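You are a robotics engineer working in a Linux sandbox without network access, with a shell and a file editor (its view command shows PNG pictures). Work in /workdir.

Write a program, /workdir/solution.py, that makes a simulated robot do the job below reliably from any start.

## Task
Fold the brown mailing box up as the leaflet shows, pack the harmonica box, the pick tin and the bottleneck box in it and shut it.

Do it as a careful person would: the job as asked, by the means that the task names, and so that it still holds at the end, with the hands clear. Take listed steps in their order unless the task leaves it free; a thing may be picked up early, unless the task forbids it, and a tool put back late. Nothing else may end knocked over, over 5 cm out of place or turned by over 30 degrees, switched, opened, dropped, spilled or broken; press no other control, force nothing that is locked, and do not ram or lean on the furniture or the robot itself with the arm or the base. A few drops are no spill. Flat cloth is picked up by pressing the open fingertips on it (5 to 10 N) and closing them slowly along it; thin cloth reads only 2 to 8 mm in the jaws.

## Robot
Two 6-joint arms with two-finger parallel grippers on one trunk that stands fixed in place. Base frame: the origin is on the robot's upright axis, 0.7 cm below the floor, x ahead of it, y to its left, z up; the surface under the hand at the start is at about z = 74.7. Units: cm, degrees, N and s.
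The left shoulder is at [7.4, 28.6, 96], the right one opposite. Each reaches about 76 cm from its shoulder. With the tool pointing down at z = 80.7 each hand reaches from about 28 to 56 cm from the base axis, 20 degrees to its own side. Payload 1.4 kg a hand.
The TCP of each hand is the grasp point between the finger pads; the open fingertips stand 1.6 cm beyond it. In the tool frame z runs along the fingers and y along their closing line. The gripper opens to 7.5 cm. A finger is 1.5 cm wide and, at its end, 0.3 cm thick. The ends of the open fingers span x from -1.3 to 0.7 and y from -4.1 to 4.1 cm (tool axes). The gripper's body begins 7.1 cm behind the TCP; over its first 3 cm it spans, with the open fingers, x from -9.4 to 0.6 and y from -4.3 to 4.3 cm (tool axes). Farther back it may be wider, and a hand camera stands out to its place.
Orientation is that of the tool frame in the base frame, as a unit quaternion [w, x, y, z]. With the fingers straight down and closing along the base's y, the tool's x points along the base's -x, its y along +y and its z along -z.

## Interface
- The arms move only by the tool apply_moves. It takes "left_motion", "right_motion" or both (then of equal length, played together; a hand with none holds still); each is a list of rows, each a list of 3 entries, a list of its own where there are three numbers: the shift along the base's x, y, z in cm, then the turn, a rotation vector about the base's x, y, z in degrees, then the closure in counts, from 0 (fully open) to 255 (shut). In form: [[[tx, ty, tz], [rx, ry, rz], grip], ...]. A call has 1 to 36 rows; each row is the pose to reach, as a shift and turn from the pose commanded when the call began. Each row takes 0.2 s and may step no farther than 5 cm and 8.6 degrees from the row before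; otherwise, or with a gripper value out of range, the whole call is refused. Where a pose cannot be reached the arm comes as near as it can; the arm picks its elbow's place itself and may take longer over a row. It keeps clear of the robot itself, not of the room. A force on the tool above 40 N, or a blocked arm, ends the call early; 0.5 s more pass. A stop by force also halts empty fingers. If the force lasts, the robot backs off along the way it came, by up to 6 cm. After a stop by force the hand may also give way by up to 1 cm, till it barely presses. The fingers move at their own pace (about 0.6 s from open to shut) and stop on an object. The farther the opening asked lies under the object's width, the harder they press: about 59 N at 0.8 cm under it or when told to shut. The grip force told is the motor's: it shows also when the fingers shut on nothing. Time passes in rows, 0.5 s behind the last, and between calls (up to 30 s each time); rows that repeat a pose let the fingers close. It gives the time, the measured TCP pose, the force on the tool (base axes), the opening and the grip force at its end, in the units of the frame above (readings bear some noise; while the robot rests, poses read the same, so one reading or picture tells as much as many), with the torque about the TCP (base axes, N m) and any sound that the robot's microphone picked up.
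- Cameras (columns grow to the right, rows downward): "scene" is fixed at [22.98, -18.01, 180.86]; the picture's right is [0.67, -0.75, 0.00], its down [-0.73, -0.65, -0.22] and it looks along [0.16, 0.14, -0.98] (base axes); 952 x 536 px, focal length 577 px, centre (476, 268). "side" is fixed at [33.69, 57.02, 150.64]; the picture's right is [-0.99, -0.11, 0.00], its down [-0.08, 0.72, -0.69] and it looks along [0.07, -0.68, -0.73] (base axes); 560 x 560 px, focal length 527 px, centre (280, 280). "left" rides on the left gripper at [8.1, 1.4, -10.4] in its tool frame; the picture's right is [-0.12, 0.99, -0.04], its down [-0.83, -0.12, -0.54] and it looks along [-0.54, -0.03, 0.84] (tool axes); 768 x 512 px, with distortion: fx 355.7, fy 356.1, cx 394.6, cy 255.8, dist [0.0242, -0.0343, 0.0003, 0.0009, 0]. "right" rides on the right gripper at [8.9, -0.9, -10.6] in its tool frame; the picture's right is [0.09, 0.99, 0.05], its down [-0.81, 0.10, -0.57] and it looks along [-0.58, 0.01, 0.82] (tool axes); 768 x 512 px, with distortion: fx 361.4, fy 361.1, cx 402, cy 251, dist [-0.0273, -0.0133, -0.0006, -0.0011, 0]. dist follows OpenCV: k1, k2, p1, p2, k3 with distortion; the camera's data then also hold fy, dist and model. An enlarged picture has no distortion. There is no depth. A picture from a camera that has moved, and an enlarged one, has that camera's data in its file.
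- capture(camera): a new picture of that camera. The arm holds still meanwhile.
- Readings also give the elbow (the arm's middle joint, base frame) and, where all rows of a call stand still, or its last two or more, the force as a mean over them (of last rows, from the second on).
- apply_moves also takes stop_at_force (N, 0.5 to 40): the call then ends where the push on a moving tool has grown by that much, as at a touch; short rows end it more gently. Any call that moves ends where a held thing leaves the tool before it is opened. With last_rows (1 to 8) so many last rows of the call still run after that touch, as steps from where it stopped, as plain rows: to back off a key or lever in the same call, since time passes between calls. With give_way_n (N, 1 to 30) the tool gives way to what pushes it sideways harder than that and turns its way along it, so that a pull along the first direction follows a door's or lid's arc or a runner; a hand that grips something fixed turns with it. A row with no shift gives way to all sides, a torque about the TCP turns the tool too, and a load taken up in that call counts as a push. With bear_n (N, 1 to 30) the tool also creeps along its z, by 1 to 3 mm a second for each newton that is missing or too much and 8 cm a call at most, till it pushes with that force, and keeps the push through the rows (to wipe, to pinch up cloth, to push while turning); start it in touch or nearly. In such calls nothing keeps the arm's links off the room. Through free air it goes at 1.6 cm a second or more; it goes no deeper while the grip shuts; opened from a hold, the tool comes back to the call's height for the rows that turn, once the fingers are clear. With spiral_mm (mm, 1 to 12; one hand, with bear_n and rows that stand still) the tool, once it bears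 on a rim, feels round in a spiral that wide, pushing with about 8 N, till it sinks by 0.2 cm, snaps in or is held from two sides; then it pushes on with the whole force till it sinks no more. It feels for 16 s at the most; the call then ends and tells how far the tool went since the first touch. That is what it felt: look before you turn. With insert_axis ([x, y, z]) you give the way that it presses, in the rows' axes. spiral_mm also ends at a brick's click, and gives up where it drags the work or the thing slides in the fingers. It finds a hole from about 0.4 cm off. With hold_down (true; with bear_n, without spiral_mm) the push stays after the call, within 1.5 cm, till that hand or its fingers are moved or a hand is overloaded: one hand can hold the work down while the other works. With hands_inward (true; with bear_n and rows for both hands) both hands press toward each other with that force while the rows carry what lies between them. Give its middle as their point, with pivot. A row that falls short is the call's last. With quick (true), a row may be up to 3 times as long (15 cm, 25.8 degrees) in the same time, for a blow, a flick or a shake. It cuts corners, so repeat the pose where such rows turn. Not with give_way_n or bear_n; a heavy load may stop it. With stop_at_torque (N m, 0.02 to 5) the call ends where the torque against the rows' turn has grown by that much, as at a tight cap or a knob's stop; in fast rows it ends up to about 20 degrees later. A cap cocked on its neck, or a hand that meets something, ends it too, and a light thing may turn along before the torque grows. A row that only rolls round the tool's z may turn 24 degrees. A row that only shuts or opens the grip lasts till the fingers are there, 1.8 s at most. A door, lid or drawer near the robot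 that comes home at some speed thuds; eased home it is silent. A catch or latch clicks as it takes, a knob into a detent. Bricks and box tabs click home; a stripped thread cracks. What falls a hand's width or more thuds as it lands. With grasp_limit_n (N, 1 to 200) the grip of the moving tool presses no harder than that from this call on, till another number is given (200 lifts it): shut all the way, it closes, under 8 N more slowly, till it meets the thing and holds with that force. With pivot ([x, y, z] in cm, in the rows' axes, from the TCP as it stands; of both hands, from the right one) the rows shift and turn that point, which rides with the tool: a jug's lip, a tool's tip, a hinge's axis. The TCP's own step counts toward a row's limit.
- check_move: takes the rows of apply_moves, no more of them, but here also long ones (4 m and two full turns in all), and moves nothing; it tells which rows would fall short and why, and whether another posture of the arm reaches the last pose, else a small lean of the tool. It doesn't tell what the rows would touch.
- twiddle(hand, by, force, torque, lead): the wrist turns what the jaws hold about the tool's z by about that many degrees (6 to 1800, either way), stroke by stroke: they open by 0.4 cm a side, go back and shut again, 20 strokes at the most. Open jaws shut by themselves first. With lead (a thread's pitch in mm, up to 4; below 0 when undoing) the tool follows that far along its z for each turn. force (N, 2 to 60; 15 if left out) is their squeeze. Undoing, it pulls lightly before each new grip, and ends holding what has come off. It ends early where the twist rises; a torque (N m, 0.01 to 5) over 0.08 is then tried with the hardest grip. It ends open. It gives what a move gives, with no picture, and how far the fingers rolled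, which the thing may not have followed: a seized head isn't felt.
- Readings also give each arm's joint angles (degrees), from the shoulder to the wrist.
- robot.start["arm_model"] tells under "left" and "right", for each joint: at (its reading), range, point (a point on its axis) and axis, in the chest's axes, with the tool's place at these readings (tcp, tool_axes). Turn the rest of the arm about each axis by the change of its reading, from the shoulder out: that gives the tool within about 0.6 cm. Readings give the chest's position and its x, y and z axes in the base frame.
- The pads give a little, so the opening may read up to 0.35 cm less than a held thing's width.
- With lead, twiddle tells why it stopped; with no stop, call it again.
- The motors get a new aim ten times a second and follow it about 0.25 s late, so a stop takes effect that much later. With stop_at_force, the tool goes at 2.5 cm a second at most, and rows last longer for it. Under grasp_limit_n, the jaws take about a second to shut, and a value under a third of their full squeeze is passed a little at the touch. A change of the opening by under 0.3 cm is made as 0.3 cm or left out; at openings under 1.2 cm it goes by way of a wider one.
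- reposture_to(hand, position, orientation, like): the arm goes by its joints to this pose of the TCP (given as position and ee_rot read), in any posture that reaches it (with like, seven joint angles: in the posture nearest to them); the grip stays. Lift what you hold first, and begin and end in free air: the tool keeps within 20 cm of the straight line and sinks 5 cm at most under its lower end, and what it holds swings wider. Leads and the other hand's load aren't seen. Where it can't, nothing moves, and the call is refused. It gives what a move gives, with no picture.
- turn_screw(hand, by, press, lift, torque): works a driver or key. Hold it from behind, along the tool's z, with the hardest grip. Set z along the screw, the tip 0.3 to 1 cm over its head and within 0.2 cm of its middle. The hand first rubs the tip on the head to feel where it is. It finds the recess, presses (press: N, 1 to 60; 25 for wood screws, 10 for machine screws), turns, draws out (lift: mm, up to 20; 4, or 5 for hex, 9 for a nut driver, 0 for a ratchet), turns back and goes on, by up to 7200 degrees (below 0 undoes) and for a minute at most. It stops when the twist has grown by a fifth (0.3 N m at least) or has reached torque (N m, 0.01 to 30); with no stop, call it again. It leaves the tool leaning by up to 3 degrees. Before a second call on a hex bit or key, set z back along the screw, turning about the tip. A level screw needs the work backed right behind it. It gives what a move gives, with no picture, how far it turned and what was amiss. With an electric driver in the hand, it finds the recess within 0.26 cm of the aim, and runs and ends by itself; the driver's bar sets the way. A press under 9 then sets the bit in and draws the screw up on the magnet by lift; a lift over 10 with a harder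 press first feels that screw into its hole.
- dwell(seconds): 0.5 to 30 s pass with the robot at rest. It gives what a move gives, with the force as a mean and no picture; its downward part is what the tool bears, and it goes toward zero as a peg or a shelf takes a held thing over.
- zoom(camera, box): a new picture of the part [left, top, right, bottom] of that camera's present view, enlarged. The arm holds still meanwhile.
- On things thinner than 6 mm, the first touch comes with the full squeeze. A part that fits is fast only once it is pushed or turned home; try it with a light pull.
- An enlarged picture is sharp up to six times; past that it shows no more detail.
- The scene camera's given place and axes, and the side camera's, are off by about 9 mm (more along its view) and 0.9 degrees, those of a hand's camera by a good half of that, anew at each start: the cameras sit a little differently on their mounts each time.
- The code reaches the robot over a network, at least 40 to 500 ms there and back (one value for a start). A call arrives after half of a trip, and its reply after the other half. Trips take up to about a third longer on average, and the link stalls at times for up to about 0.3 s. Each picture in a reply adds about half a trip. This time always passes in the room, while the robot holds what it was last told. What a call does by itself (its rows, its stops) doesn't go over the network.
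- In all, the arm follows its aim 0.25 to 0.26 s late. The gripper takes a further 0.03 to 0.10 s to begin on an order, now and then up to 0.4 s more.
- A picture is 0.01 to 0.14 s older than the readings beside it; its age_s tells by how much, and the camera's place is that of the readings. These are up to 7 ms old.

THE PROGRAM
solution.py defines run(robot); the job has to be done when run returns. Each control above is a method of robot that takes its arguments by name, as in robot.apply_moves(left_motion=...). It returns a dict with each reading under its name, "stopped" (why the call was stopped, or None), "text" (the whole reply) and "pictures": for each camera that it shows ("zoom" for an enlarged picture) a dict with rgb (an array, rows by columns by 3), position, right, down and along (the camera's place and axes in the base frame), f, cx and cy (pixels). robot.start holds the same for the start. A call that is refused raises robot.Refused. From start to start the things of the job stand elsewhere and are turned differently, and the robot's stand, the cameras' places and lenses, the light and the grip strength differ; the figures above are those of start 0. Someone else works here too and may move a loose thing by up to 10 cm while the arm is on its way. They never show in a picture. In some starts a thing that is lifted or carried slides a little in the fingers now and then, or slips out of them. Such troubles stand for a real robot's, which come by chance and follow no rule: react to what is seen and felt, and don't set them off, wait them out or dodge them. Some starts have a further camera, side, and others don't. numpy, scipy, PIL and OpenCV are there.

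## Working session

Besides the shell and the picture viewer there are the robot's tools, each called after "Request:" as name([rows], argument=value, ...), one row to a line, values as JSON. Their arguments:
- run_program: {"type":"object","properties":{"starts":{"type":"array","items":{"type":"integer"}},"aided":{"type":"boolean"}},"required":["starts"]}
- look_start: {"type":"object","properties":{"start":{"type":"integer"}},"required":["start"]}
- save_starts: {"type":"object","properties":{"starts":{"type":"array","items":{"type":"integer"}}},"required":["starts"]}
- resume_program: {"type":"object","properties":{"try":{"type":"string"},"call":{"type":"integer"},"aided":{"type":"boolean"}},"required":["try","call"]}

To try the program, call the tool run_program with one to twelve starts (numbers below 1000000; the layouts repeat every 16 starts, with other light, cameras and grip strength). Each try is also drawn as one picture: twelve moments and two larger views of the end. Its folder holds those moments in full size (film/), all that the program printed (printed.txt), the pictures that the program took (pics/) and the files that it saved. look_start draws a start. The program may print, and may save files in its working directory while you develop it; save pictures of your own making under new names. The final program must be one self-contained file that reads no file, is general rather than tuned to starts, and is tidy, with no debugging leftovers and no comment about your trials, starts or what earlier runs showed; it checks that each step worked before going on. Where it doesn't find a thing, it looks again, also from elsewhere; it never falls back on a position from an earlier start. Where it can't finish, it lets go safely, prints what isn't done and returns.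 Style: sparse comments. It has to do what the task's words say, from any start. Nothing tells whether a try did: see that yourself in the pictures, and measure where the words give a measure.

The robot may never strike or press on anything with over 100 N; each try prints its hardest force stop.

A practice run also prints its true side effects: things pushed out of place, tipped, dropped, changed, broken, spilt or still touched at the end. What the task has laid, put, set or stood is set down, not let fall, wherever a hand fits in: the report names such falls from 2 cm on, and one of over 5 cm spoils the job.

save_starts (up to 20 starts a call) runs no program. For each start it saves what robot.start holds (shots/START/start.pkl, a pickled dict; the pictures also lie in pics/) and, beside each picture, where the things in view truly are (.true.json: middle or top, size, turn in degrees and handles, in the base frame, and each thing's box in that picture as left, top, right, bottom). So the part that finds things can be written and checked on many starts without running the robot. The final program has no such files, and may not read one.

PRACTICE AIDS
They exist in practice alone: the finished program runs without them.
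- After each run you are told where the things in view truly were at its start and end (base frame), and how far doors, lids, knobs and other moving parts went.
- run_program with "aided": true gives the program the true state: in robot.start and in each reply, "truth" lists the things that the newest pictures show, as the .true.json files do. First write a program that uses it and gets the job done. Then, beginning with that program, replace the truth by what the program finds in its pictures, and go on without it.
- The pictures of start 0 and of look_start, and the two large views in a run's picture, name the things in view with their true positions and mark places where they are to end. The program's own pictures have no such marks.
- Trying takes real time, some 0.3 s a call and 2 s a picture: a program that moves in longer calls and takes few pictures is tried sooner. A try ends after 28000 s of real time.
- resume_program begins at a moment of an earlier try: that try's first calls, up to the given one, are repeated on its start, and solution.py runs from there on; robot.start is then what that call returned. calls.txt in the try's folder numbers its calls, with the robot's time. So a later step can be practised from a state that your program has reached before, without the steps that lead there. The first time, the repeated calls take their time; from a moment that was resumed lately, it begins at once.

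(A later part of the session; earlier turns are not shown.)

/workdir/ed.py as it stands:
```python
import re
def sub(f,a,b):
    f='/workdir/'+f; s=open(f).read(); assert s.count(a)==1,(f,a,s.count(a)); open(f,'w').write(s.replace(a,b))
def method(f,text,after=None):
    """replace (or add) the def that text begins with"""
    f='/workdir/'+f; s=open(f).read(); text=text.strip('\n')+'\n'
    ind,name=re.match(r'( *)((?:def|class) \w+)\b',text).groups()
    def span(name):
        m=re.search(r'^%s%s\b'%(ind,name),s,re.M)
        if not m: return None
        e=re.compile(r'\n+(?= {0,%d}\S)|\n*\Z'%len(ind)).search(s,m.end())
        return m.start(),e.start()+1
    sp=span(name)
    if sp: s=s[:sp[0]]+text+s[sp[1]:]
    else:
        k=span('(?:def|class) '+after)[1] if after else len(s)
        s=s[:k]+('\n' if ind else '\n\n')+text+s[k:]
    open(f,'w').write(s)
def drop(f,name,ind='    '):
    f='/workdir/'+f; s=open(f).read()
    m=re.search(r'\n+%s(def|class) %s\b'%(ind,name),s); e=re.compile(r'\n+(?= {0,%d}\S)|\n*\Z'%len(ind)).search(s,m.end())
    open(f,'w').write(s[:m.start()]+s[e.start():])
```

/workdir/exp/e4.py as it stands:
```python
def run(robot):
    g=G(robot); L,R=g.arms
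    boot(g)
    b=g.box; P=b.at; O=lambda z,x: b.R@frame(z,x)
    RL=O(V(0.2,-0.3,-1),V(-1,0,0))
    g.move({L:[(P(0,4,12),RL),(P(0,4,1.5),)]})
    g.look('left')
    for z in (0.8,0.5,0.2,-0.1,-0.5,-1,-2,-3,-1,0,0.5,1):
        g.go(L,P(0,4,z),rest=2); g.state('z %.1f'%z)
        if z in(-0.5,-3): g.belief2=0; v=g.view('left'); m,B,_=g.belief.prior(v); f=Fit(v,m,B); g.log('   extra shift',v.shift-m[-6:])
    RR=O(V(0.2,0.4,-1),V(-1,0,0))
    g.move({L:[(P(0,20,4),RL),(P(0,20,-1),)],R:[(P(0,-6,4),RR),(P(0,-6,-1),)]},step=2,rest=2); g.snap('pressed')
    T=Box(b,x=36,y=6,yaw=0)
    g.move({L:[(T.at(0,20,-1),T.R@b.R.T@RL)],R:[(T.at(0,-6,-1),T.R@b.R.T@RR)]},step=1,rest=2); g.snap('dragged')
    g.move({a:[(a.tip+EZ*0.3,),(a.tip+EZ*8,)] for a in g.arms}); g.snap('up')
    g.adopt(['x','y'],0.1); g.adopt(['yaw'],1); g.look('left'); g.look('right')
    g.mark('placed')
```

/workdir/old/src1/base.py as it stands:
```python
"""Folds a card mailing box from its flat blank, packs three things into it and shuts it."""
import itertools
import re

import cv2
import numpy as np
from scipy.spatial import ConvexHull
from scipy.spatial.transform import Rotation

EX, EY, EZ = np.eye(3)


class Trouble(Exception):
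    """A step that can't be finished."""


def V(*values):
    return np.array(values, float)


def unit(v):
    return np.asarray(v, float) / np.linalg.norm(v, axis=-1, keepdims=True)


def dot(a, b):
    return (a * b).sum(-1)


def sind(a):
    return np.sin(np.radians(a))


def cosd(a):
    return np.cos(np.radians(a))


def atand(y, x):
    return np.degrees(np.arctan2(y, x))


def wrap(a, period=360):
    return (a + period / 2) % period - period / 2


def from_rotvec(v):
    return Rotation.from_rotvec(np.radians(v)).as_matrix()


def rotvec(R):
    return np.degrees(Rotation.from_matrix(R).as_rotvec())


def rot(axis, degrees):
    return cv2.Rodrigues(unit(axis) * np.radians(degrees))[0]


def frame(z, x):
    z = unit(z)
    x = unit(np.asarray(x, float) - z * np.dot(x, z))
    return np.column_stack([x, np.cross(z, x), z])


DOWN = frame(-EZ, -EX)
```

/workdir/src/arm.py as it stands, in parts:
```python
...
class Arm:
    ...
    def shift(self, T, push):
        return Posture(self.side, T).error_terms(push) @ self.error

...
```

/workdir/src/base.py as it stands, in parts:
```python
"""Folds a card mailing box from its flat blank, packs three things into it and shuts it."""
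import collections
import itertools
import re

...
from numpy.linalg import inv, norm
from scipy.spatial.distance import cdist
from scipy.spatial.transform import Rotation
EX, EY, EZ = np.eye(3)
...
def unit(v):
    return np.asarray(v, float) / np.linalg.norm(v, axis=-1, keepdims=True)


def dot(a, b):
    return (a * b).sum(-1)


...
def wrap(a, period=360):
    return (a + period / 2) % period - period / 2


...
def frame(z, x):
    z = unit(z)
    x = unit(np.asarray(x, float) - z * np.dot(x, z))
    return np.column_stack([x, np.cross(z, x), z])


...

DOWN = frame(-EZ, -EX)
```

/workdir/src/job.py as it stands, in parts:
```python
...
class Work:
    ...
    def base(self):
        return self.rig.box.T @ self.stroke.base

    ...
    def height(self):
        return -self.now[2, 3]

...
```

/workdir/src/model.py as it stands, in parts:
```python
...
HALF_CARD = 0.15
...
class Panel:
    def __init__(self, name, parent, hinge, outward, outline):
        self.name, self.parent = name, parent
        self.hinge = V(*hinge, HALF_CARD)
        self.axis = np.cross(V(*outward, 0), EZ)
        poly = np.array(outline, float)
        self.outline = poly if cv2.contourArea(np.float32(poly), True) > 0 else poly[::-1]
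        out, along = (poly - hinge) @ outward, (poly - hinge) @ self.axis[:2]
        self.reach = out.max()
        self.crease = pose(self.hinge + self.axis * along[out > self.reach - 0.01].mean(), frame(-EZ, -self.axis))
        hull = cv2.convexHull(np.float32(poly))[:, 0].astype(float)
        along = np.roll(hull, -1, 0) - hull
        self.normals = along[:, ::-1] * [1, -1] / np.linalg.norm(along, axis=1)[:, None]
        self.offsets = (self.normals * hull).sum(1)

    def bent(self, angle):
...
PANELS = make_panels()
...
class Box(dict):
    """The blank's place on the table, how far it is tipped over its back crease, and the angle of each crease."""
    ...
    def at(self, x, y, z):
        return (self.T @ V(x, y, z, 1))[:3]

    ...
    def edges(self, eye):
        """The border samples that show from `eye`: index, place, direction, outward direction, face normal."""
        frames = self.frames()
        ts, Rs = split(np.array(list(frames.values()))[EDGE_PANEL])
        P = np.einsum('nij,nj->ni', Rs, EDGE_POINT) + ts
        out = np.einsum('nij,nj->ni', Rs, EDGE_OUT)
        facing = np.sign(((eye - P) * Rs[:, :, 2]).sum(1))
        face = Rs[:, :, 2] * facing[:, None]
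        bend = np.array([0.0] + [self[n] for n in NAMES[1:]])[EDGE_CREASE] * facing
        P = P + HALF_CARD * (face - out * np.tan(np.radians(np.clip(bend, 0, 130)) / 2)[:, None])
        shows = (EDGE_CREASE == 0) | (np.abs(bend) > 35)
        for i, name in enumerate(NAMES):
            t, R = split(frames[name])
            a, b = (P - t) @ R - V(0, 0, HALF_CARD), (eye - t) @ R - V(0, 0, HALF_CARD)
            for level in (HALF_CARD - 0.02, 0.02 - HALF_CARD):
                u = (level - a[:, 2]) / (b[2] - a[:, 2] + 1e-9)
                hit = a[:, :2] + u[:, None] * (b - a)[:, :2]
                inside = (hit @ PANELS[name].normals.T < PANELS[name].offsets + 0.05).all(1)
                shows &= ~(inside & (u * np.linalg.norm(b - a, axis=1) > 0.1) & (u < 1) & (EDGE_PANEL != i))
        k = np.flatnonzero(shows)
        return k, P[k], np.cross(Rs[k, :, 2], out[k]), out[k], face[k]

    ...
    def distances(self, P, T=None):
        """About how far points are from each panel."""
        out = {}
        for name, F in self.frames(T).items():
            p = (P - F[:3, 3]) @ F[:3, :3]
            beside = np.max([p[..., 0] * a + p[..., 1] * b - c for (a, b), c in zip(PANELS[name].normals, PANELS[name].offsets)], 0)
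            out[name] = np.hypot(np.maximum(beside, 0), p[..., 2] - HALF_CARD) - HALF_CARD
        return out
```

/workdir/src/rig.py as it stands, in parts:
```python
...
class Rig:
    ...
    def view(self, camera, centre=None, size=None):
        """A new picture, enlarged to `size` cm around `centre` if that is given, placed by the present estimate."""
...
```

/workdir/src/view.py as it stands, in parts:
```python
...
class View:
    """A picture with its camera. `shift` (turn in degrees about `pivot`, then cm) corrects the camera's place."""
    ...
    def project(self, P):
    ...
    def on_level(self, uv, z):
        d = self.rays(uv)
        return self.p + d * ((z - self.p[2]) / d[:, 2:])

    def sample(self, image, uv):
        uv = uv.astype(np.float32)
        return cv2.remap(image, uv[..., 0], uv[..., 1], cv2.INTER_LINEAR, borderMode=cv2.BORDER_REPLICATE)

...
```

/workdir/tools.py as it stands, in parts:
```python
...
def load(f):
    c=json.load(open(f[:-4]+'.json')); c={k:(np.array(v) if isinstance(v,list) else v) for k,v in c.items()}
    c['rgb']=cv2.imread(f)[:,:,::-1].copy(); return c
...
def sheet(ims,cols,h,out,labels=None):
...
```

```bash
cd /workdir && ./lg | cut -c1-260 && python3 tools.py -t c -c 4 -H 330
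```

```text
runs/079_start7
[322] flap R sup: box 39.7 5.7 -179 TILT47 (-0.2 -0.0 +0.0 +0) BE+=88 B=47 FL=20 
   [337] right 0.43
[337] flap R sup: box 39.7 5.9 -178 TILT47 (-0.2 +0.0 +0.0 -1) BE+=88 B=47 FL=54(69) 
  ADOPT ['flap']
[349] wing- R sup: box 39.9 5.6 -179 TILT46 (-0.3 +0.0 -0.0 -0) BE-=86 BE+=88 B=46 W-=16 FL=54 
[363] wing- R sup: box 39.8 5.6 -179 TILT46 (-0.2 +0.0 -0.0 +0) BE-=86 BE+=88 B=46 W-=66(104) FL=54 
  ADOPT ['wing-']
[377] wing- R sup: box 39.8 5.6 -179 TILT46 (-0.3 +0.0 +0.0 -0) BE-=86 BE+=88 B=46 W-=96 FL=54 
  choose wing+ 0.43 wing+ right x0 t0 
[388] wing+ R sup: box 39.8 5.4 -179 TILT46 (-0.2 +0.1 +0.0 -1) BE+=88 B=46 W-=96 FL=54 
  choose wing+ 0.36 wing+ right x0 t0 
[401] wing+ R sup: box 39.8 5.4 -179 TILT46 (-0.2 +0.0 +0.1 -0) BE+=88 B=46 W-=96 W+=14 FL=54 
   [414] side 0.49
[415] wing+ R sup: box 39.9 5.5 -179 TILT46 (-0.3 +0.0 +0.1 +0) BE+=88 B=46 W+=66 FL=54 
   [427] side 0.46
[428] wing+ R sup: box 39.9 5.5 -179 TILT46 (-0.2 +0.0 +0.1 +0) BE+=88 W-=96 W+=89 FL=54 
MARK wings 429
   [432] side 0.45
[433] untip R sup: box 39.6 5.7 -178 TILT1 (-0.2 -0.0 -0.1 -1) BE+=88 L=-3 W-=96 W+=89 FL=54 
   [438] left 0.47
[438] untip R sup: box 39.6 5.7 -178 (-0.2 -0.0 +0.0 -1) BE+=88 L=-3 W-=96 W+=89 FL=54 
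MARK upright 439
[445] shut :  I=100 | L[0.2 -9.0 3.1] F[2 -0 1] w0.9 | R[-0.0 33.6 4.6] F[-0 0 1] w0.0
[446] shut :  B=90 L=22 | L[0.1 -9.0 3.1] F[0 0 0] w0.9 | R[-0.1 7.6 13.1] F[-1 1 2] w5.6
[447] c snap:  T=80 I=101 B=90 L=22 W-=96 W+=89 FL=54 | L[0.1 -9.0 3.1] F[0 0 0] w0.9 | R[-0.1 7.6 13.1] F[-1 1 2] w5.6
[448] c : box 39.8 6.2 -179 (-0.4 -0.6 +0.0 +0) I=100 L=19 | L[-0.1 -8.8 4.8] F[-0 -1 1] w2.4 | R[-0.1 7.6 13.1] F[0 -0 1] w5.6
[449] c : box 39.8 6.2 -178 (-0.4 -0.6 +0.0 -1) BE-=90 BE+=90 L=46 | L[-0.1 -8.8 4.8] F[0 -1 1] w2.4 | R[-0.6 7.0 7.3] F[1 1 2] w7.4
[450] c snap: box 39.8 6.2 -178 (-0.4 -0.6 +0.0 -1) BE-=90 BE+=90 T=79 I=100 B=90 L=46 W-=96 FL=54 | L[-0.1 -8.8 4.8] F[0 -1 1] w2.4 | R[-0.6 7.0 7.3] F[1 1 2] w7.4
[451] c : box 39.8 6.2 -178 (-0.4 -0.6 +0.0 -1)  | L[0.1 -15.0 6.5] F[0 1 0] w0.0 | R[-0.6 7.0 7.3] F[-0 1 2] w7.4
[452] c : box 39.8 6.2 -179 (-0.4 -0.6 +0.0 +0) L=54 | L[0.1 -15.0 6.5] F[-0 1 -0] w0.0 | R[-0.5 6.4 6.6] F[-0 0 3] w7.4
[455] c snap: box 39.7 6.3 -179 (-0.3 -0.7 +0.0 +0) BE-=90 BE+=90 T=79 I=100 B=90 L=62 W+=89 FL=54 | L[0.1 -15.0 6.5] F[1 0 -1] w0.0 | R[-0.1 6.3 5.7] F[-2 -0 2] w7.4
[456] c : box 39.7 6.3 -179 (-0.3 -0.7 +0.0 +0)  | L[0.2 -9.3 13.2] F[-1 0 -0] w0.0 | R[-0.1 6.3 5.7] F[-1 -0 1] w7.4
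[459] c :  L=68 FL=57 | L[-0.1 -9.5 9.8] F[1 0 2] w0.0 | R[-0.1 6.3 5.6] F[-0 1 1] w7.4
[460] c snap:  BE-=90 BE+=90 T=79 I=100 B=90 L=68 W+=89 FL=57 | L[-0.1 -9.5 9.8] F[1 0 2] w0.0 | R[-0.1 6.3 5.6] F[-0 1 1] w7.4
[461] c :  BE-=89 BE+=89 B=86 L=72 FL=88 | L[-0.1 -7.5 9.1] F[1 -3 -0] w0.0 | R[-0.1 6.6 5.4] F[-1 2 2] w7.4
[462] c snap:  BE-=89 BE+=89 T=79 I=100 B=86 L=72 W+=89 FL=88 | L[-0.1 -7.5 9.1] F[1 -3 -0] w0.0 | R[-0.1 6.6 5.4] F[-1 2 2] w7.4
[463] c :  B=86 L=81 FL=93 | L[-0.1 -7.5 6.1] F[-0 -2 1] w0.0 | R[-0.1 6.7 5.3] F[-0 1 1] w7.4
[464] c : box 39.7 5.1 -179 (-0.3 +0.5 +0.0 +0) L=82 FL=92 | L[-0.1 -7.5 6.2] F[1 -3 1] w0.0 | R[0.1 6.8 4.4] F[6 3 3] w7.4
[465] c snap: box 39.7 5.1 -179 (-0.3 +0.5 +0.0 +0) BE-=89 BE+=89 T=79 I=100 B=87 L=82 W+=89 FL=92 | L[-0.1 -7.5 6.2] F[1 -3 1] w0.0 | R[0.1 6.8 4.4] F[6 3 3] w7.4
[466] c : box 39.7 5.1 -179 (-0.3 +0.5 +0.0 +0)  | L[0.1 -12.1 7.5] F[-2 1 -2] w0.0 | R[0.1 6.8 4.4] F[3 3 0] w7.4
[467] c : box 39.5 4.8 -179 (-0.1 +0.8 +0.0 +0) B=88 L=94 FL=85 | L[0.1 -12.1 7.5] F[-0 0 -1] w0.0 | R[0.2 7.0 2.9] F[1 1 14] w7.4
[469] c : box 39.5 5.1 -178 (-0.1 +0.5 +0.0 -1)  | L[0.1 -12.1 7.5] F[-1 0 -0] w0.0 | R[0.2 6.6 3.2] F[-2 -1 -2] w7.4
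[470] c : box 39.5 5.1 -178 (-0.1 +0.5 +0.0 -1) W-=95 | L[0.1 -12.1 7.5] F[-1 0 -0] w0.0 | R[-0.1 8.1 5.6] F[-2 -1 -1] w7.4
   [472] side 0.43
[473] c R sup: box 39.5 5.1 -178 (-0.2 -0.0 +0.0 -1) BE-=90(86) BE+=90 B=88 L=94 W-=95 W+=89 FL=85 
[475] c snap:  BE-=90 BE+=90 B=88 L=94 W-=95 W+=89 FL=85 | L[-0.0 -12.6 7.5] F[-0 0 -1] w0.0 | R[-0.2 7.5 5.5] F[-2 -1 -0] w7.4
MARK shut 476
/workdir/runs/079_start7 10
```

View /workdir/tmp/v.png

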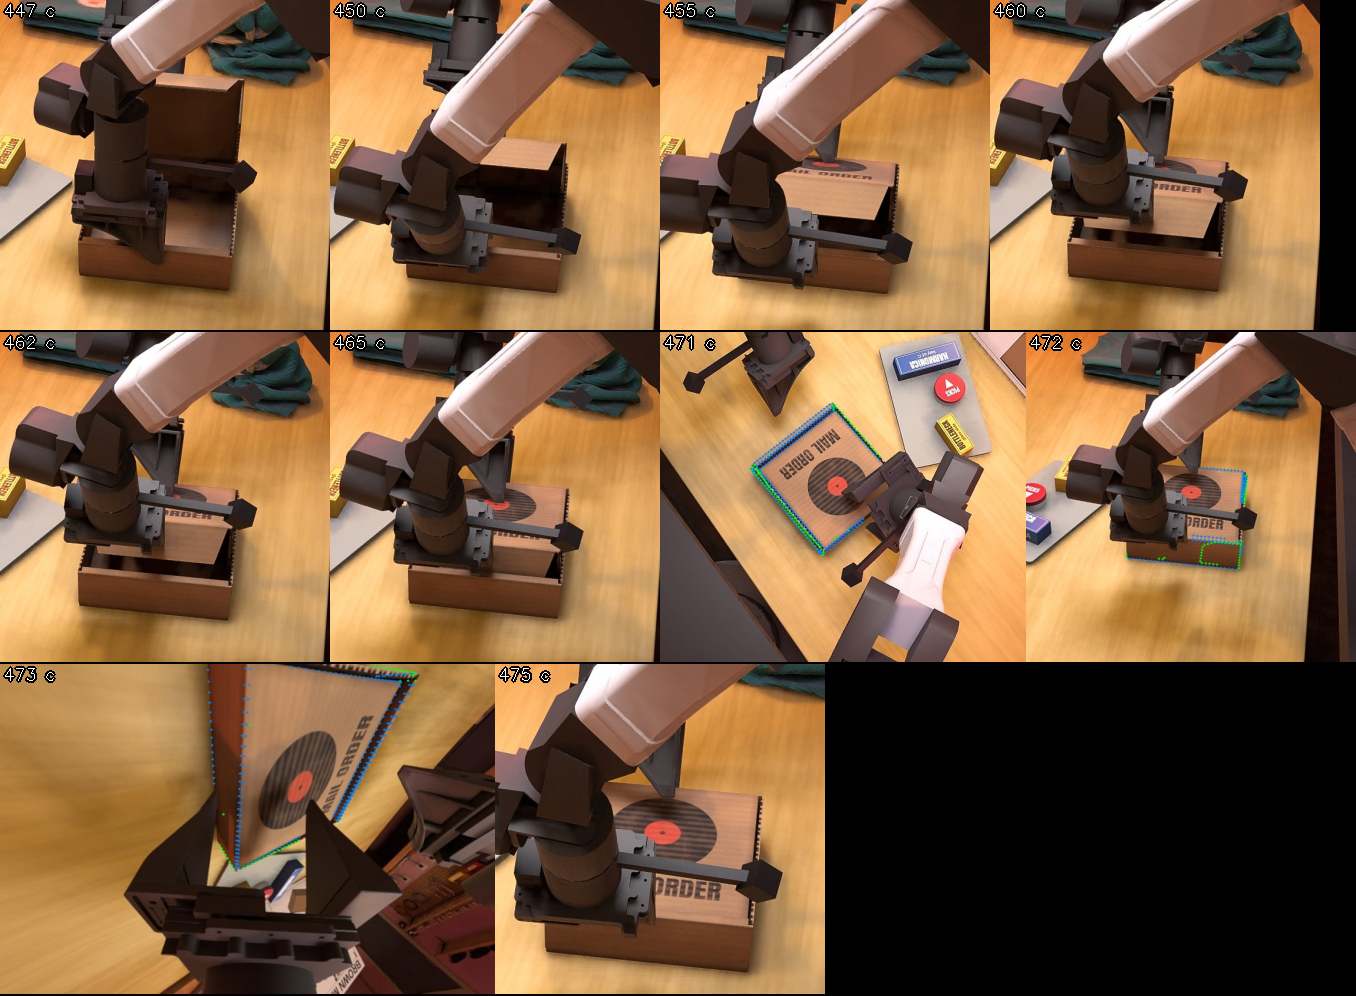

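```bash
cd /workdir && mkdir -p old/079 && cp src/*.py old/079/ && grep -l -i "drag" exp/*.py old/*.py old/*/*.py 2>/dev/null; cat tmp/top.py; cat dev.py; grep -n "^def \|^class " src/devlib.py; ./py tmp/top.py
```

```text
exp/e4.py
from dev import *
ims=[];lab=[]
for s in range(16):
    st=pickle.load(open(f'shots/{s}/start.pkl','rb'))
    T={t['name']:t for f in glob.glob(f'shots/{s}/pics/*.true.json') for t in (lambda j: j if isinstance(j,list) else j['things'])(json.load(open(f)))}
    z=T['brown mailing box']['centre'][2]-0.15
    v=View(st['pictures']['scene'])
    X,Y=np.meshgrid(np.arange(95,0,-0.3),np.arange(70,-70,-0.3),indexing='ij')
    im=v.sample(v.rgb,v.project(np.stack([X,Y,z+0*X],-1)))[:,:,::-1].copy()
    px=lambda x,y:(int((70-y)/0.3),int((95-x)/0.3))
    for sd in (1,-1): cv2.circle(im,px(6,30*sd),int(52/0.3),(0,255,0),1)
    for x in (20,40,60): cv2.line(im,px(x,70),px(x,64),(255,255,255),1); cv2.line(im,px(x,1),px(x,-1),(255,255,255),1)
    ims.append(im); lab.append(str(s))
sheet(ims,4,316,'tmp/v.png',lab)
print([k for k in T if 'mailing' not in k])
import sys,os; sys.path.insert(0,'/workdir')
from tools import *
for f in ['base','model','arm','view','belief','rig','plan','find','job','devrig']:
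    if os.path.exists(f'/workdir/src/{f}.py'): exec(compile(open(f'/workdir/src/{f}.py').read(),f'/workdir/src/{f}.py','exec'))
6:def V(*a): return np.array(a, float)
7:def unit(v): return np.asarray(v, float) / np.linalg.norm(v)
8:def rot(axis, deg): return Rot.from_rotvec(unit(axis) * np.radians(deg)).as_matrix()
9:def rotvec(R): return np.degrees(Rot.from_matrix(R).as_rotvec())
10:def from_rotvec(v): return Rot.from_rotvec(np.radians(v)).as_matrix()
11:def quat(q): return Rot.from_quat([q[1], q[2], q[3], q[0]]).as_matrix()
12:def sind(a): return np.sin(np.radians(a))
13:def cosd(a): return np.cos(np.radians(a))
14:def frame(z, x):
18:def joints(side, tcp, R):
37:class Arm:
51:class Rig:
126:def margin(side, tip, R):
['harmonica box', 'pick tin', 'bottleneck box']
```

View /workdir/tmp/v.png

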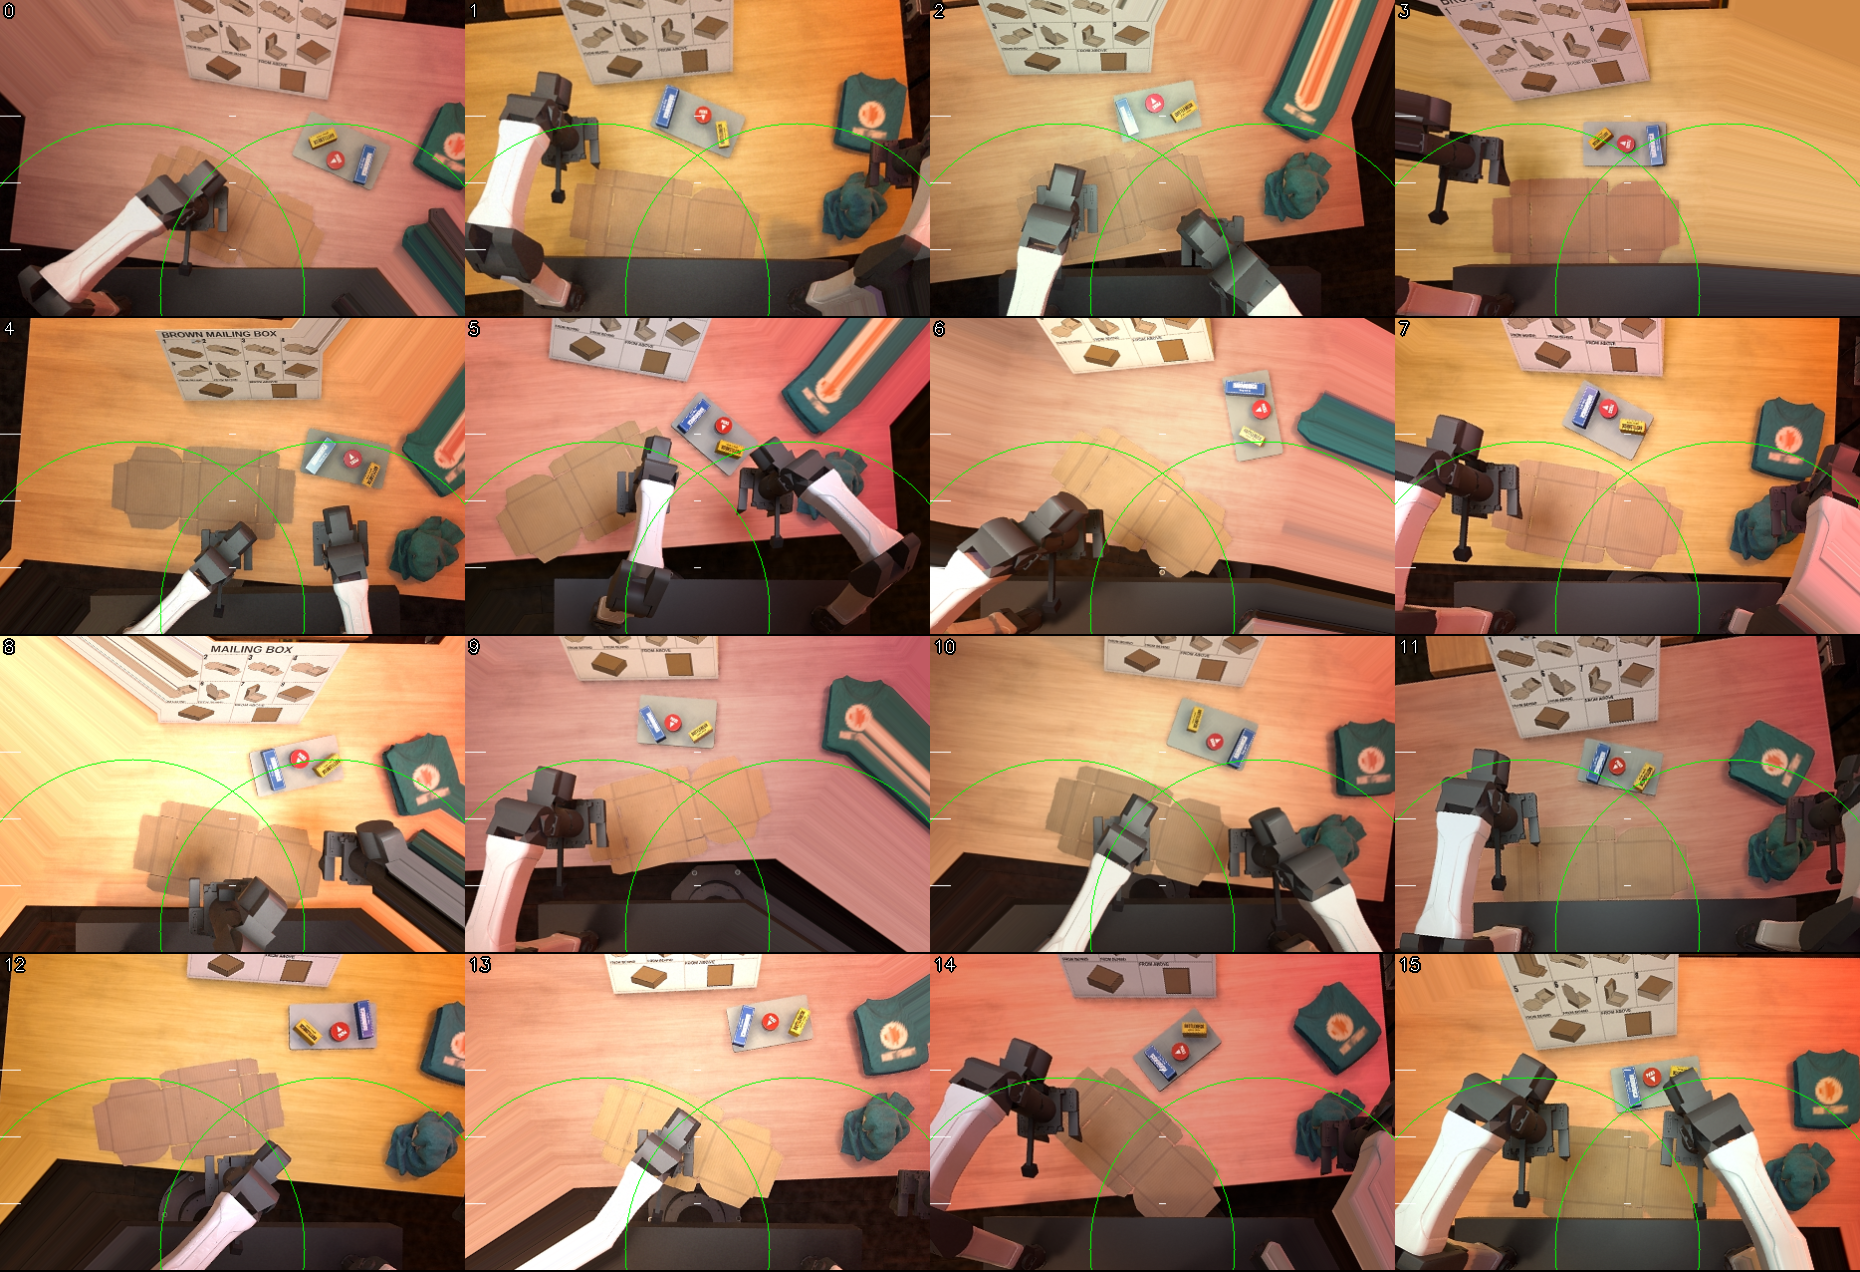

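```bash
cd /workdir && grep -n -i -B3 -A6 "drag" exp/e4.py | cut -c1-200; grep -l -i drag runs/*/printed.txt runs/*/log.txt 2>/dev/null | head; for f in $(grep -l -i drag runs/*/printed.txt 2>/dev/null | head -1); do grep -i -B1 -A1 drag $f | cut -c1-250; done
```

```text
11-    RR=O(V(0.2,0.4,-1),V(-1,0,0))
12-    g.move({L:[(P(0,20,4),RL),(P(0,20,-1),)],R:[(P(0,-6,4),RR),(P(0,-6,-1),)]},step=2,rest=2); g.snap('pressed')
13-    T=Box(b,x=36,y=6,yaw=0)
14:    g.move({L:[(T.at(0,20,-1),T.R@b.R.T@RL)],R:[(T.at(0,-6,-1),T.R@b.R.T@RR)]},step=1,rest=2); g.snap('dragged')
15-    g.move({a:[(a.tip+EZ*0.3,),(a.tip+EZ*8,)] for a in g.arms}); g.snap('up')
16-    g.adopt(['x','y'],0.1); g.adopt(['yaw'],1); g.look('left'); g.look('right')
17-    g.mark('placed')
runs/008_start4/log.txt
```

```bash
cd /workdir && grep -i -B1 -A1 drag runs/008_start4/log.txt | cut -c1-330; cat > tmp/items.py <<'EOF'
from dev import *
for s in range(32):
    T={t['name']:t for f in glob.glob(f'shots/{s}/pics/*.true.json') for t in (lambda j: j if isinstance(j,list) else j['things'])(json.load(open(f)))}
    if s==0:
        for k in ['harmonica box','pick tin','brown mailing box inside']: print(T[k])
    st=pickle.load(open(f'shots/{s}/start.pkl','rb'))
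    p=st['pictures']['scene']
    print(s,[(np.round(T[k]['centre'][:2]).astype(int).tolist(),int(T[k]['yaw'])) for k in ['brown mailing box','harmonica box','pick tin','bottleneck box']],'side' in st['pictures'],np.round(p['position']),p['rgb'].shape[:2],round(p['f']))
EOF
./py tmp/items.py
```

```text
[44] pressed snap: box 43.3 5.7 -5 (-0.1 -0.1 +0.0 +1)  | L[0.2 20.0 -0.6] F[0 0 2] | R[0.4 -5.8 0.1] F[-1 -2 4]
[46] dragged snap: box 40.1 6.5 -8 (+3.1 -0.9 +0.0 +4)  | L[-7.7 19.8 -0.9] F[4 1 -1] | R[-4.6 -5.0 0.3] F[4 1 1]
[48] up snap: box 40.1 6.5 -8 (+3.1 -0.9 +0.0 +4)  | L[-7.9 19.7 6.8] F[-2 -1 -0] | R[-4.6 -5.2 8.0] F[1 0 -3]
{'name': 'harmonica box', 'centre': [46.2, -37.3, 76.8], 'size': [11.1, 3.5, 2.5], 'yaw': 163.0, 'tilt': 0, 'foot_top_z': [75.6, 78.1], 'box': [31, 303, 105, 385]}
{'name': 'pick tin', 'centre': [47.4, -28.8, 76.6], 'size': [5.4, 5.4, 2.1], 'yaw': -151.0, 'tilt': 0, 'foot_top_z': [75.6, 77.7], 'box': [111, 325, 167, 367]}
{'name': 'brown mailing box inside', 'top': [34.8, 9.3, 75.0], 'size': [14.6, 14.6], 'yaw': 156.0}
0 [([35, 9], 156), ([46, -37], 163), ([47, -29], -151), ([54, -25], 112)] True [ 23. -18. 181.] (536, 952) 577
1 [([27, 15], 173), ([60, 7], 164), ([58, -4], -91), ([52, -9], 9)] True [ 26.  -5. 180.] (536, 952) 506
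2 [([33, 21], -165), ([60, 9], 21), ([64, 1], 126), ([61, -8], -57)] True [ 48.  11. 176.] (536, 952) 483
3 [([27, 21], -179), ([50, -8], 7), ([51, 0], 170), ([52, 8], 130)] True [ 30. -30. 175.] (536, 952) 736
4 [([43, 6], -5), ([54, -23], -37), ([53, -32], 121), ([48, -37], 154)] True [ 57. -19. 213.] (536, 952) 736
5 [([46, 26], 28), ([65, 2], 137), ([62, -7], -110), ([55, -8], 73)] True [ 15.  44. 211.] (536, 952) 719
6 [([42, 11], 147), ([72, -26], -93), ([66, -31], -159), ([58, -28], -118)] True [ 38. -36. 179.] (536, 952) 684
7 [([37, 19], 170), ([67, 12], 157), ([66, 5], 166), ([61, -2], 83)] True [ 23. -17. 176.] (536, 952) 442
8 [([30, 9], 169), ([55, -12], -164), ([58, -19], -130), ([56, -27], 127)] True [ 61.  18. 168.] (536, 952) 654
9 [([40, 15], -166), ([68, 14], -152), ([68, 8], -119), ([65, -1], -57)] True [ 31. -11. 182.] (536, 952) 619
10 [([38, 14], 164), ([60, -23], -25), ([62, -15], 22), ([68, -9], 163)] True [ 42.  13. 177.] (536, 952) 454
11 [([25, 19], -179), ([57, 10], 158), ([56, 4], -140), ([52, -4], 149)] True [ 19.   3. 178.] (536, 952) 384
12 [([48, 6], 9), ([75, -38], 9), ([71, -31], 124), ([71, -21], 47)] True [ 40.  18. 186.] (536, 952) 484
13 [([41, 11], 160), ([73, -12], 165), ([74, -20], -129), ([74, -28], -24)] True [ 40.   2. 184.] (536, 952) 530
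14 [([41, 12], 137), ([61, -1], 42), ([64, -7], -154), ([70, -11], -91)] True [ 20. -19. 175.] (536, 952) 484
15 [([29, 8], 176), ([54, -2], -169), ([57, -8], -61), ([58, -17], 84)] True [ 24.  -6. 172.] (536, 952) 521
16 [([35, 9], 156), ([46, -37], 163), ([47, -29], -151), ([54, -25], 112)] True [ 55.  12. 173.] (536, 952) 505
17 [([27, 15], 173), ([60, 7], 164), ([58, -4], -91), ([52, -9], 9)] True [ 28. -28. 178.] (536, 952) 702
18 [([33, 21], -165), ([60, 9], 21), ([64, 1], 126), ([61, -8], -57)] True [ 72.   5. 216.] (536, 952) 736
19 [([27, 21], -179), ([50, -8], 7), ([51, 0], 170), ([52, 8], 130)] True [ 29.   5. 173.] (536, 952) 594
20 [([43, 6], -5), ([54, -23], -37), ([53, -32], 121), ([48, -37], 154)] True [ 57.  16. 178.] (536, 952) 463
21 [([46, 26], 28), ([65, 2], 137), ([62, -7], -110), ([55, -8], 73)] True [ 80.  29. 189.] (536, 952) 660
22 [([42, 11], 147), ([72, -26], -93), ([66, -31], -159), ([58, -28], -118)] True [ 36. -19. 177.] (536, 952) 626
23 [([37, 19], 170), ([67, 12], 157), ([66, 5], 166), ([61, -2], 83)] True [ 18.   6. 170.] (536, 952) 555
24 [([30, 9], 169), ([55, -12], -164), ([58, -19], -130), ([56, -27], 127)] True [ 30.   5. 173.] (536, 952) 388
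25 [([40, 15], -166), ([68, 14], -152), ([68, 8], -119), ([65, -1], -57)] True [ 31. -12. 174.] (536, 952) 580
26 [([38, 14], 164), ([60, -23], -25), ([62, -15], 22), ([68, -9], 163)] True [ 36.  -2. 176.] (536, 952) 515
27 [([25, 19], -179), ([57, 10], 158), ([56, 4], -140), ([52, -4], 149)] True [ 28. -21. 177.] (536, 952) 718
28 [([48, 6], 9), ([75, -38], 9), ([71, -31], 124), ([71, -21], 47)] True [ 27.  17. 220.] (536, 952) 598
29 [([41, 11], 160), ([73, -12], 165), ([74, -20], -129), ([74, -28], -24)] True [ 36.  -2. 184.] (536, 952) 513
30 [([41, 12], 137), ([61, -1], 42), ([64, -7], -154), ([70, -11], -91)] True [ 16.  -6. 176.] (536, 952) 582
31 [([29, 8], 176), ([54, -2], -169), ([57, -8], -61), ([58, -17], 84)] True [ 19.  -5. 171.] (536, 952) 523
```

```bash
cd /workdir && cat > tmp/e.py <<'EOF'
from ed import *
sub('src/base.py',"import collections\n","import collections\nimport copy\n")
sub('src/base.py',"from scipy.spatial.distance","from scipy.fft import fft2, ifft2\nfrom scipy.optimize import least_squares\nfrom scipy.spatial.distance")
sub('src/base.py',"""DOWN = frame(-EZ, -EX)
""",'''DOWN = frame(-EZ, -EX)


class Prism:
    """All that lies over the convex hull of some points, up to a height."""

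    def __init__(self, points, top=0.0):
        hull = cv2.convexHull(np.float32(points)[:, :2].copy())[:, 0].astype(float)
        self.normals = unit((np.roll(hull, -1, 0) - hull)[:, ::-1] * [1, -1])
        self.offsets, self.top = dot(self.normals, hull), top

    def beside(self, P):
        return np.max([P[..., 0] * a + P[..., 1] * b - c for (a, b), c in zip(self.normals, self.offsets)], 0)

    def distance(self, P):
        return np.hypot(np.maximum(self.beside(P), 0), np.maximum(P[..., 2] - self.top, 0))
''')
sub('src/model.py',"""        hull = cv2.convexHull(np.float32(poly))[:, 0].astype(float)
        along = np.roll(hull, -1, 0) - hull
        self.normals = along[:, ::-1] * [1, -1] / np.linalg.norm(along, axis=1)[:, None]
        self.offsets = (self.normals * hull).sum(1)
""","""        self.beside = Prism(poly).beside
""")
sub('src/model.py',"(hit @ PANELS[name].normals.T < PANELS[name].offsets + 0.05).all(1)","PANELS[name].beside(hit) < 0.05")
sub('src/model.py',"""            beside = np.max([p[..., 0] * a + p[..., 1] * b - c for (a, b), c in zip(PANELS[name].normals, PANELS[name].offsets)], 0)
            out[name] = np.hypot(np.maximum(beside, 0), p[..., 2] - HALF_CARD) - HALF_CARD
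""","""            out[name] = np.hypot(np.maximum(PANELS[name].beside(p), 0), p[..., 2] - HALF_CARD) - HALF_CARD
""")
EOF
./py tmp/e.py; cat > src/find.py <<'EOF'


# ---------------------------------------------------------------- finding things

CELL = 0.4
GRID = np.stack(np.meshgrid(np.arange(0, 96, CELL), np.arange(-70, 70, CELL), 0, indexing='ij'), -1)[:, :, 0]


def from_above(view, z):
    """The view's tones on the grid at that level, and where it shows them."""
    uv = view.project(GRID + z * EZ)
    return view.sample(view.tones, uv), view.shows(uv)


def search(view, z, shapes, within):
    """For each shape, given as border points and directions: how well the edges match it at best, and after which shift."""
    tones, shows = from_above(view, z)
    down, across = np.gradient(cv2.GaussianBlur(tones, (0, 0), 0.7), axis=(0, 1))
    edges = ((down + 1j * across) ** 2).sum(-1)
    fx, fy = (np.fft.fftfreq(n) for n in shows.shape)
    edges = fft2(shows * edges / (np.abs(edges) + 0.025 ** 2)) * np.exp(-20 * (fx[:, None] ** 2 + fy ** 2))
    shifts = np.stack(np.meshgrid(fx * len(fx), fy * len(fy), indexing='ij'), -1).reshape(-1, 2) * CELL
    for P, along in shapes:
        here, on = (view.on_level(view.project(Q), z) for Q in (P, P + 0.1 * along))
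        template, way = np.zeros(shows.shape, complex), (on - here) @ [10, 10j, 0]
        np.add.at(template, tuple((np.rint((here - GRID[0, 0]) / CELL).astype(int)[:, :2] % shows.shape).T), way ** 2 / (abs(way) + 0.01))
        match = ifft2(edges * fft2(template).conj()).real.ravel() * (norm(shifts, axis=1) < within)
        yield match.max(), shifts[match.argmax()]
EOF
cat > tmp/t1.py <<'EOF'
from dev import *
import time
for s in range(32):
    st=pickle.load(open(f'shots/{s}/start.pkl','rb'))
    T={t['name']:t for f in glob.glob(f'shots/{s}/pics/*.true.json') for t in json.load(open(f))['things']}
    b=T['brown mailing box']; out=[]
    for cam in ('scene','side'):
        v=View(st['pictures'][cam]); t=time.time()
        boxes=[Box(x=38,y=12,z=74,yaw=a) for a in range(0,360,3)]
        r=list(search(v,74,[B.edges(v.p)[1:3] for B in boxes],40))
        sc=np.array([a for a,_ in r]); i=sc.argmax()
        far=np.abs(wrap(np.arange(0,360,3)-b['yaw']))>10
        out.append('%s %5.1f %5.1f %4.0f  %3.0f/%3.0f'%(cam,38+r[i][1][0]-b['centre'][0],12+r[i][1][1]-b['centre'][1],wrap(3*i-b['yaw']),sc[~far].max(),sc[far].max()))
    print(s,*out,'%.1fs'%(time.time()-t))
EOF
./py tmp/t1.py
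```

```text
0 scene  24.3  -7.4   96   57/ 72 side   3.9 -35.8    3   93/ 81 0.8s
1 scene  42.6  -8.2   97   69/ 81 side  43.8 -22.2  115   63/ 83 0.8s
2 scene -14.9   2.2 -105   60/ 73 side   8.3 -35.0  -69   68/ 78 0.8s
3 scene  37.4  -9.3  -82   58/ 85 side  -6.2  14.3  -85   56/ 71 0.8s
4 scene -42.5  -7.2  104   51/ 84 side  16.3 -27.2  -91   38/ 77 0.8s
5 scene -31.0  -9.9   56   76/ 85 side -15.0 -53.5 -112   64/ 88 0.8s
6 scene -36.3   6.6  -57   58/ 84 side -25.5  29.8  -57   34/ 78 0.8s
7 scene  -7.5  22.6  -92   58/ 89 side  -9.1 -44.2  -77   81/ 92 0.8s
8 scene  36.4 -20.4  101   70/ 76 side   2.4  40.4  -94   69/ 92 0.9s
9 scene -29.3   7.3  -89   57/ 76 side -31.7  -0.7  -98   52/101 0.8s
10 scene  32.7 -17.7  -83   63/ 72 side -29.7 -24.1  -80   84/ 90 0.8s
11 scene  47.0 -10.9 -103   67/ 82 side -26.6 -12.5  -88   78/ 87 0.8s
12 scene  23.7 -12.3 -114   45/ 72 side -12.7 -14.7   90   41/ 84 0.7s
13 scene -40.1 -10.6  110   48/ 83 side -32.5  -5.4  -67   54/ 96 0.8s
14 scene  31.0  -9.2  136   69/ 82 side -41.8  -9.6  -44   53/ 83 0.7s
15 scene  28.5  -6.0  103   79/ 83 side  28.5  -2.8   97   52/ 81 0.8s
16 scene -13.3 -13.4   72   66/ 79 side  21.5 -21.0  108   56/ 69 0.8s
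17 scene -23.4 -10.6  -89   64/ 78 side -23.4  -7.8  -83   62/ 80 0.7s
18 scene -34.1  -5.0 -111   57/ 93 side -26.1  10.2   81   60/ 83 0.8s
19 scene  26.6  -0.9   83   54/ 90 side  26.6  -0.5   95   61/ 88 0.8s
20 scene  -4.1 -32.4  170   58/ 77 side  -8.9 -23.6   86   66/ 86 0.8s
21 scene -45.1   0.1   56   58/ 85 side  -5.5 -52.3  -31   55/ 95 0.8s
22 scene  -8.7  21.4    3   76/ 75 side -20.7  28.2  123   39/103 0.8s
23 scene -31.9  -9.4  -86   66/ 89 side  27.3  -0.2  -89   57/ 78 0.8s
24 scene  29.2 -12.0  101   69/ 75 side  34.0   1.2   71   73/ 90 0.8s
25 scene -27.7   8.1  -92   58/ 86 side -24.5 -19.5   76   51/112 0.8s
26 scene -30.1 -27.7  -80   73/ 84 side -30.9 -20.5  -80   82/ 92 0.8s
27 scene  51.0  -0.9  -94   62/ 74 side   0.2  -4.5   92   66/ 74 0.8s
28 scene  23.3 -13.9 -105   50/ 76 side  -9.5 -31.5  -75   51/ 88 0.8s
29 scene -38.1  -7.0  110   54/ 82 side -13.3  30.2  -70   56/ 86 0.8s
30 scene  34.6  -4.8  -29   64/ 81 side   7.0 -33.2  -29   66/ 79 0.8s
31 scene  18.9 -28.0   97   67/ 76 side  28.9  -2.4   97   55/ 75 0.8s
```

```bash
cd /workdir && cat > tmp/t2.py <<'EOF'
from dev import *
ims=[];lab=[]
for s in (2,8,11,13,5,21):
    st=pickle.load(open(f'shots/{s}/start.pkl','rb'))
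    v=View(st['pictures']['scene'])
    tones, shows = from_above(v, 74)
    down, across = np.gradient(tones, axis=(0, 1))
    e=((down + 1j * across) ** 2).sum(-1); m=np.abs(e).astype(np.float32)
    uv=v.project(GRID+74*EZ)
    ims.append((v.sample(v.rgb,uv)[::-1,::-1,::-1]*shows[::-1,::-1,None]).copy()); lab.append(str(s))
    for k in (1,2):
        ims.append(cv2.applyColorMap(np.uint8(np.clip((tones[::-1,::-1,k]+0.3)*150,0,255))*shows[::-1,::-1],cv2.COLORMAP_TURBO)); lab.append('t%d'%k)
    f=shows*m/(cv2.dilate(m,np.ones((5,5)))+0.02**2)
    ims.append(cv2.cvtColor(np.uint8(255*f[::-1,::-1]),cv2.COLOR_GRAY2BGR)); lab.append('')
sheet(ims,4,240,'tmp/v.png',lab)
EOF
./py tmp/t2.py
```

```text
(no output)
```

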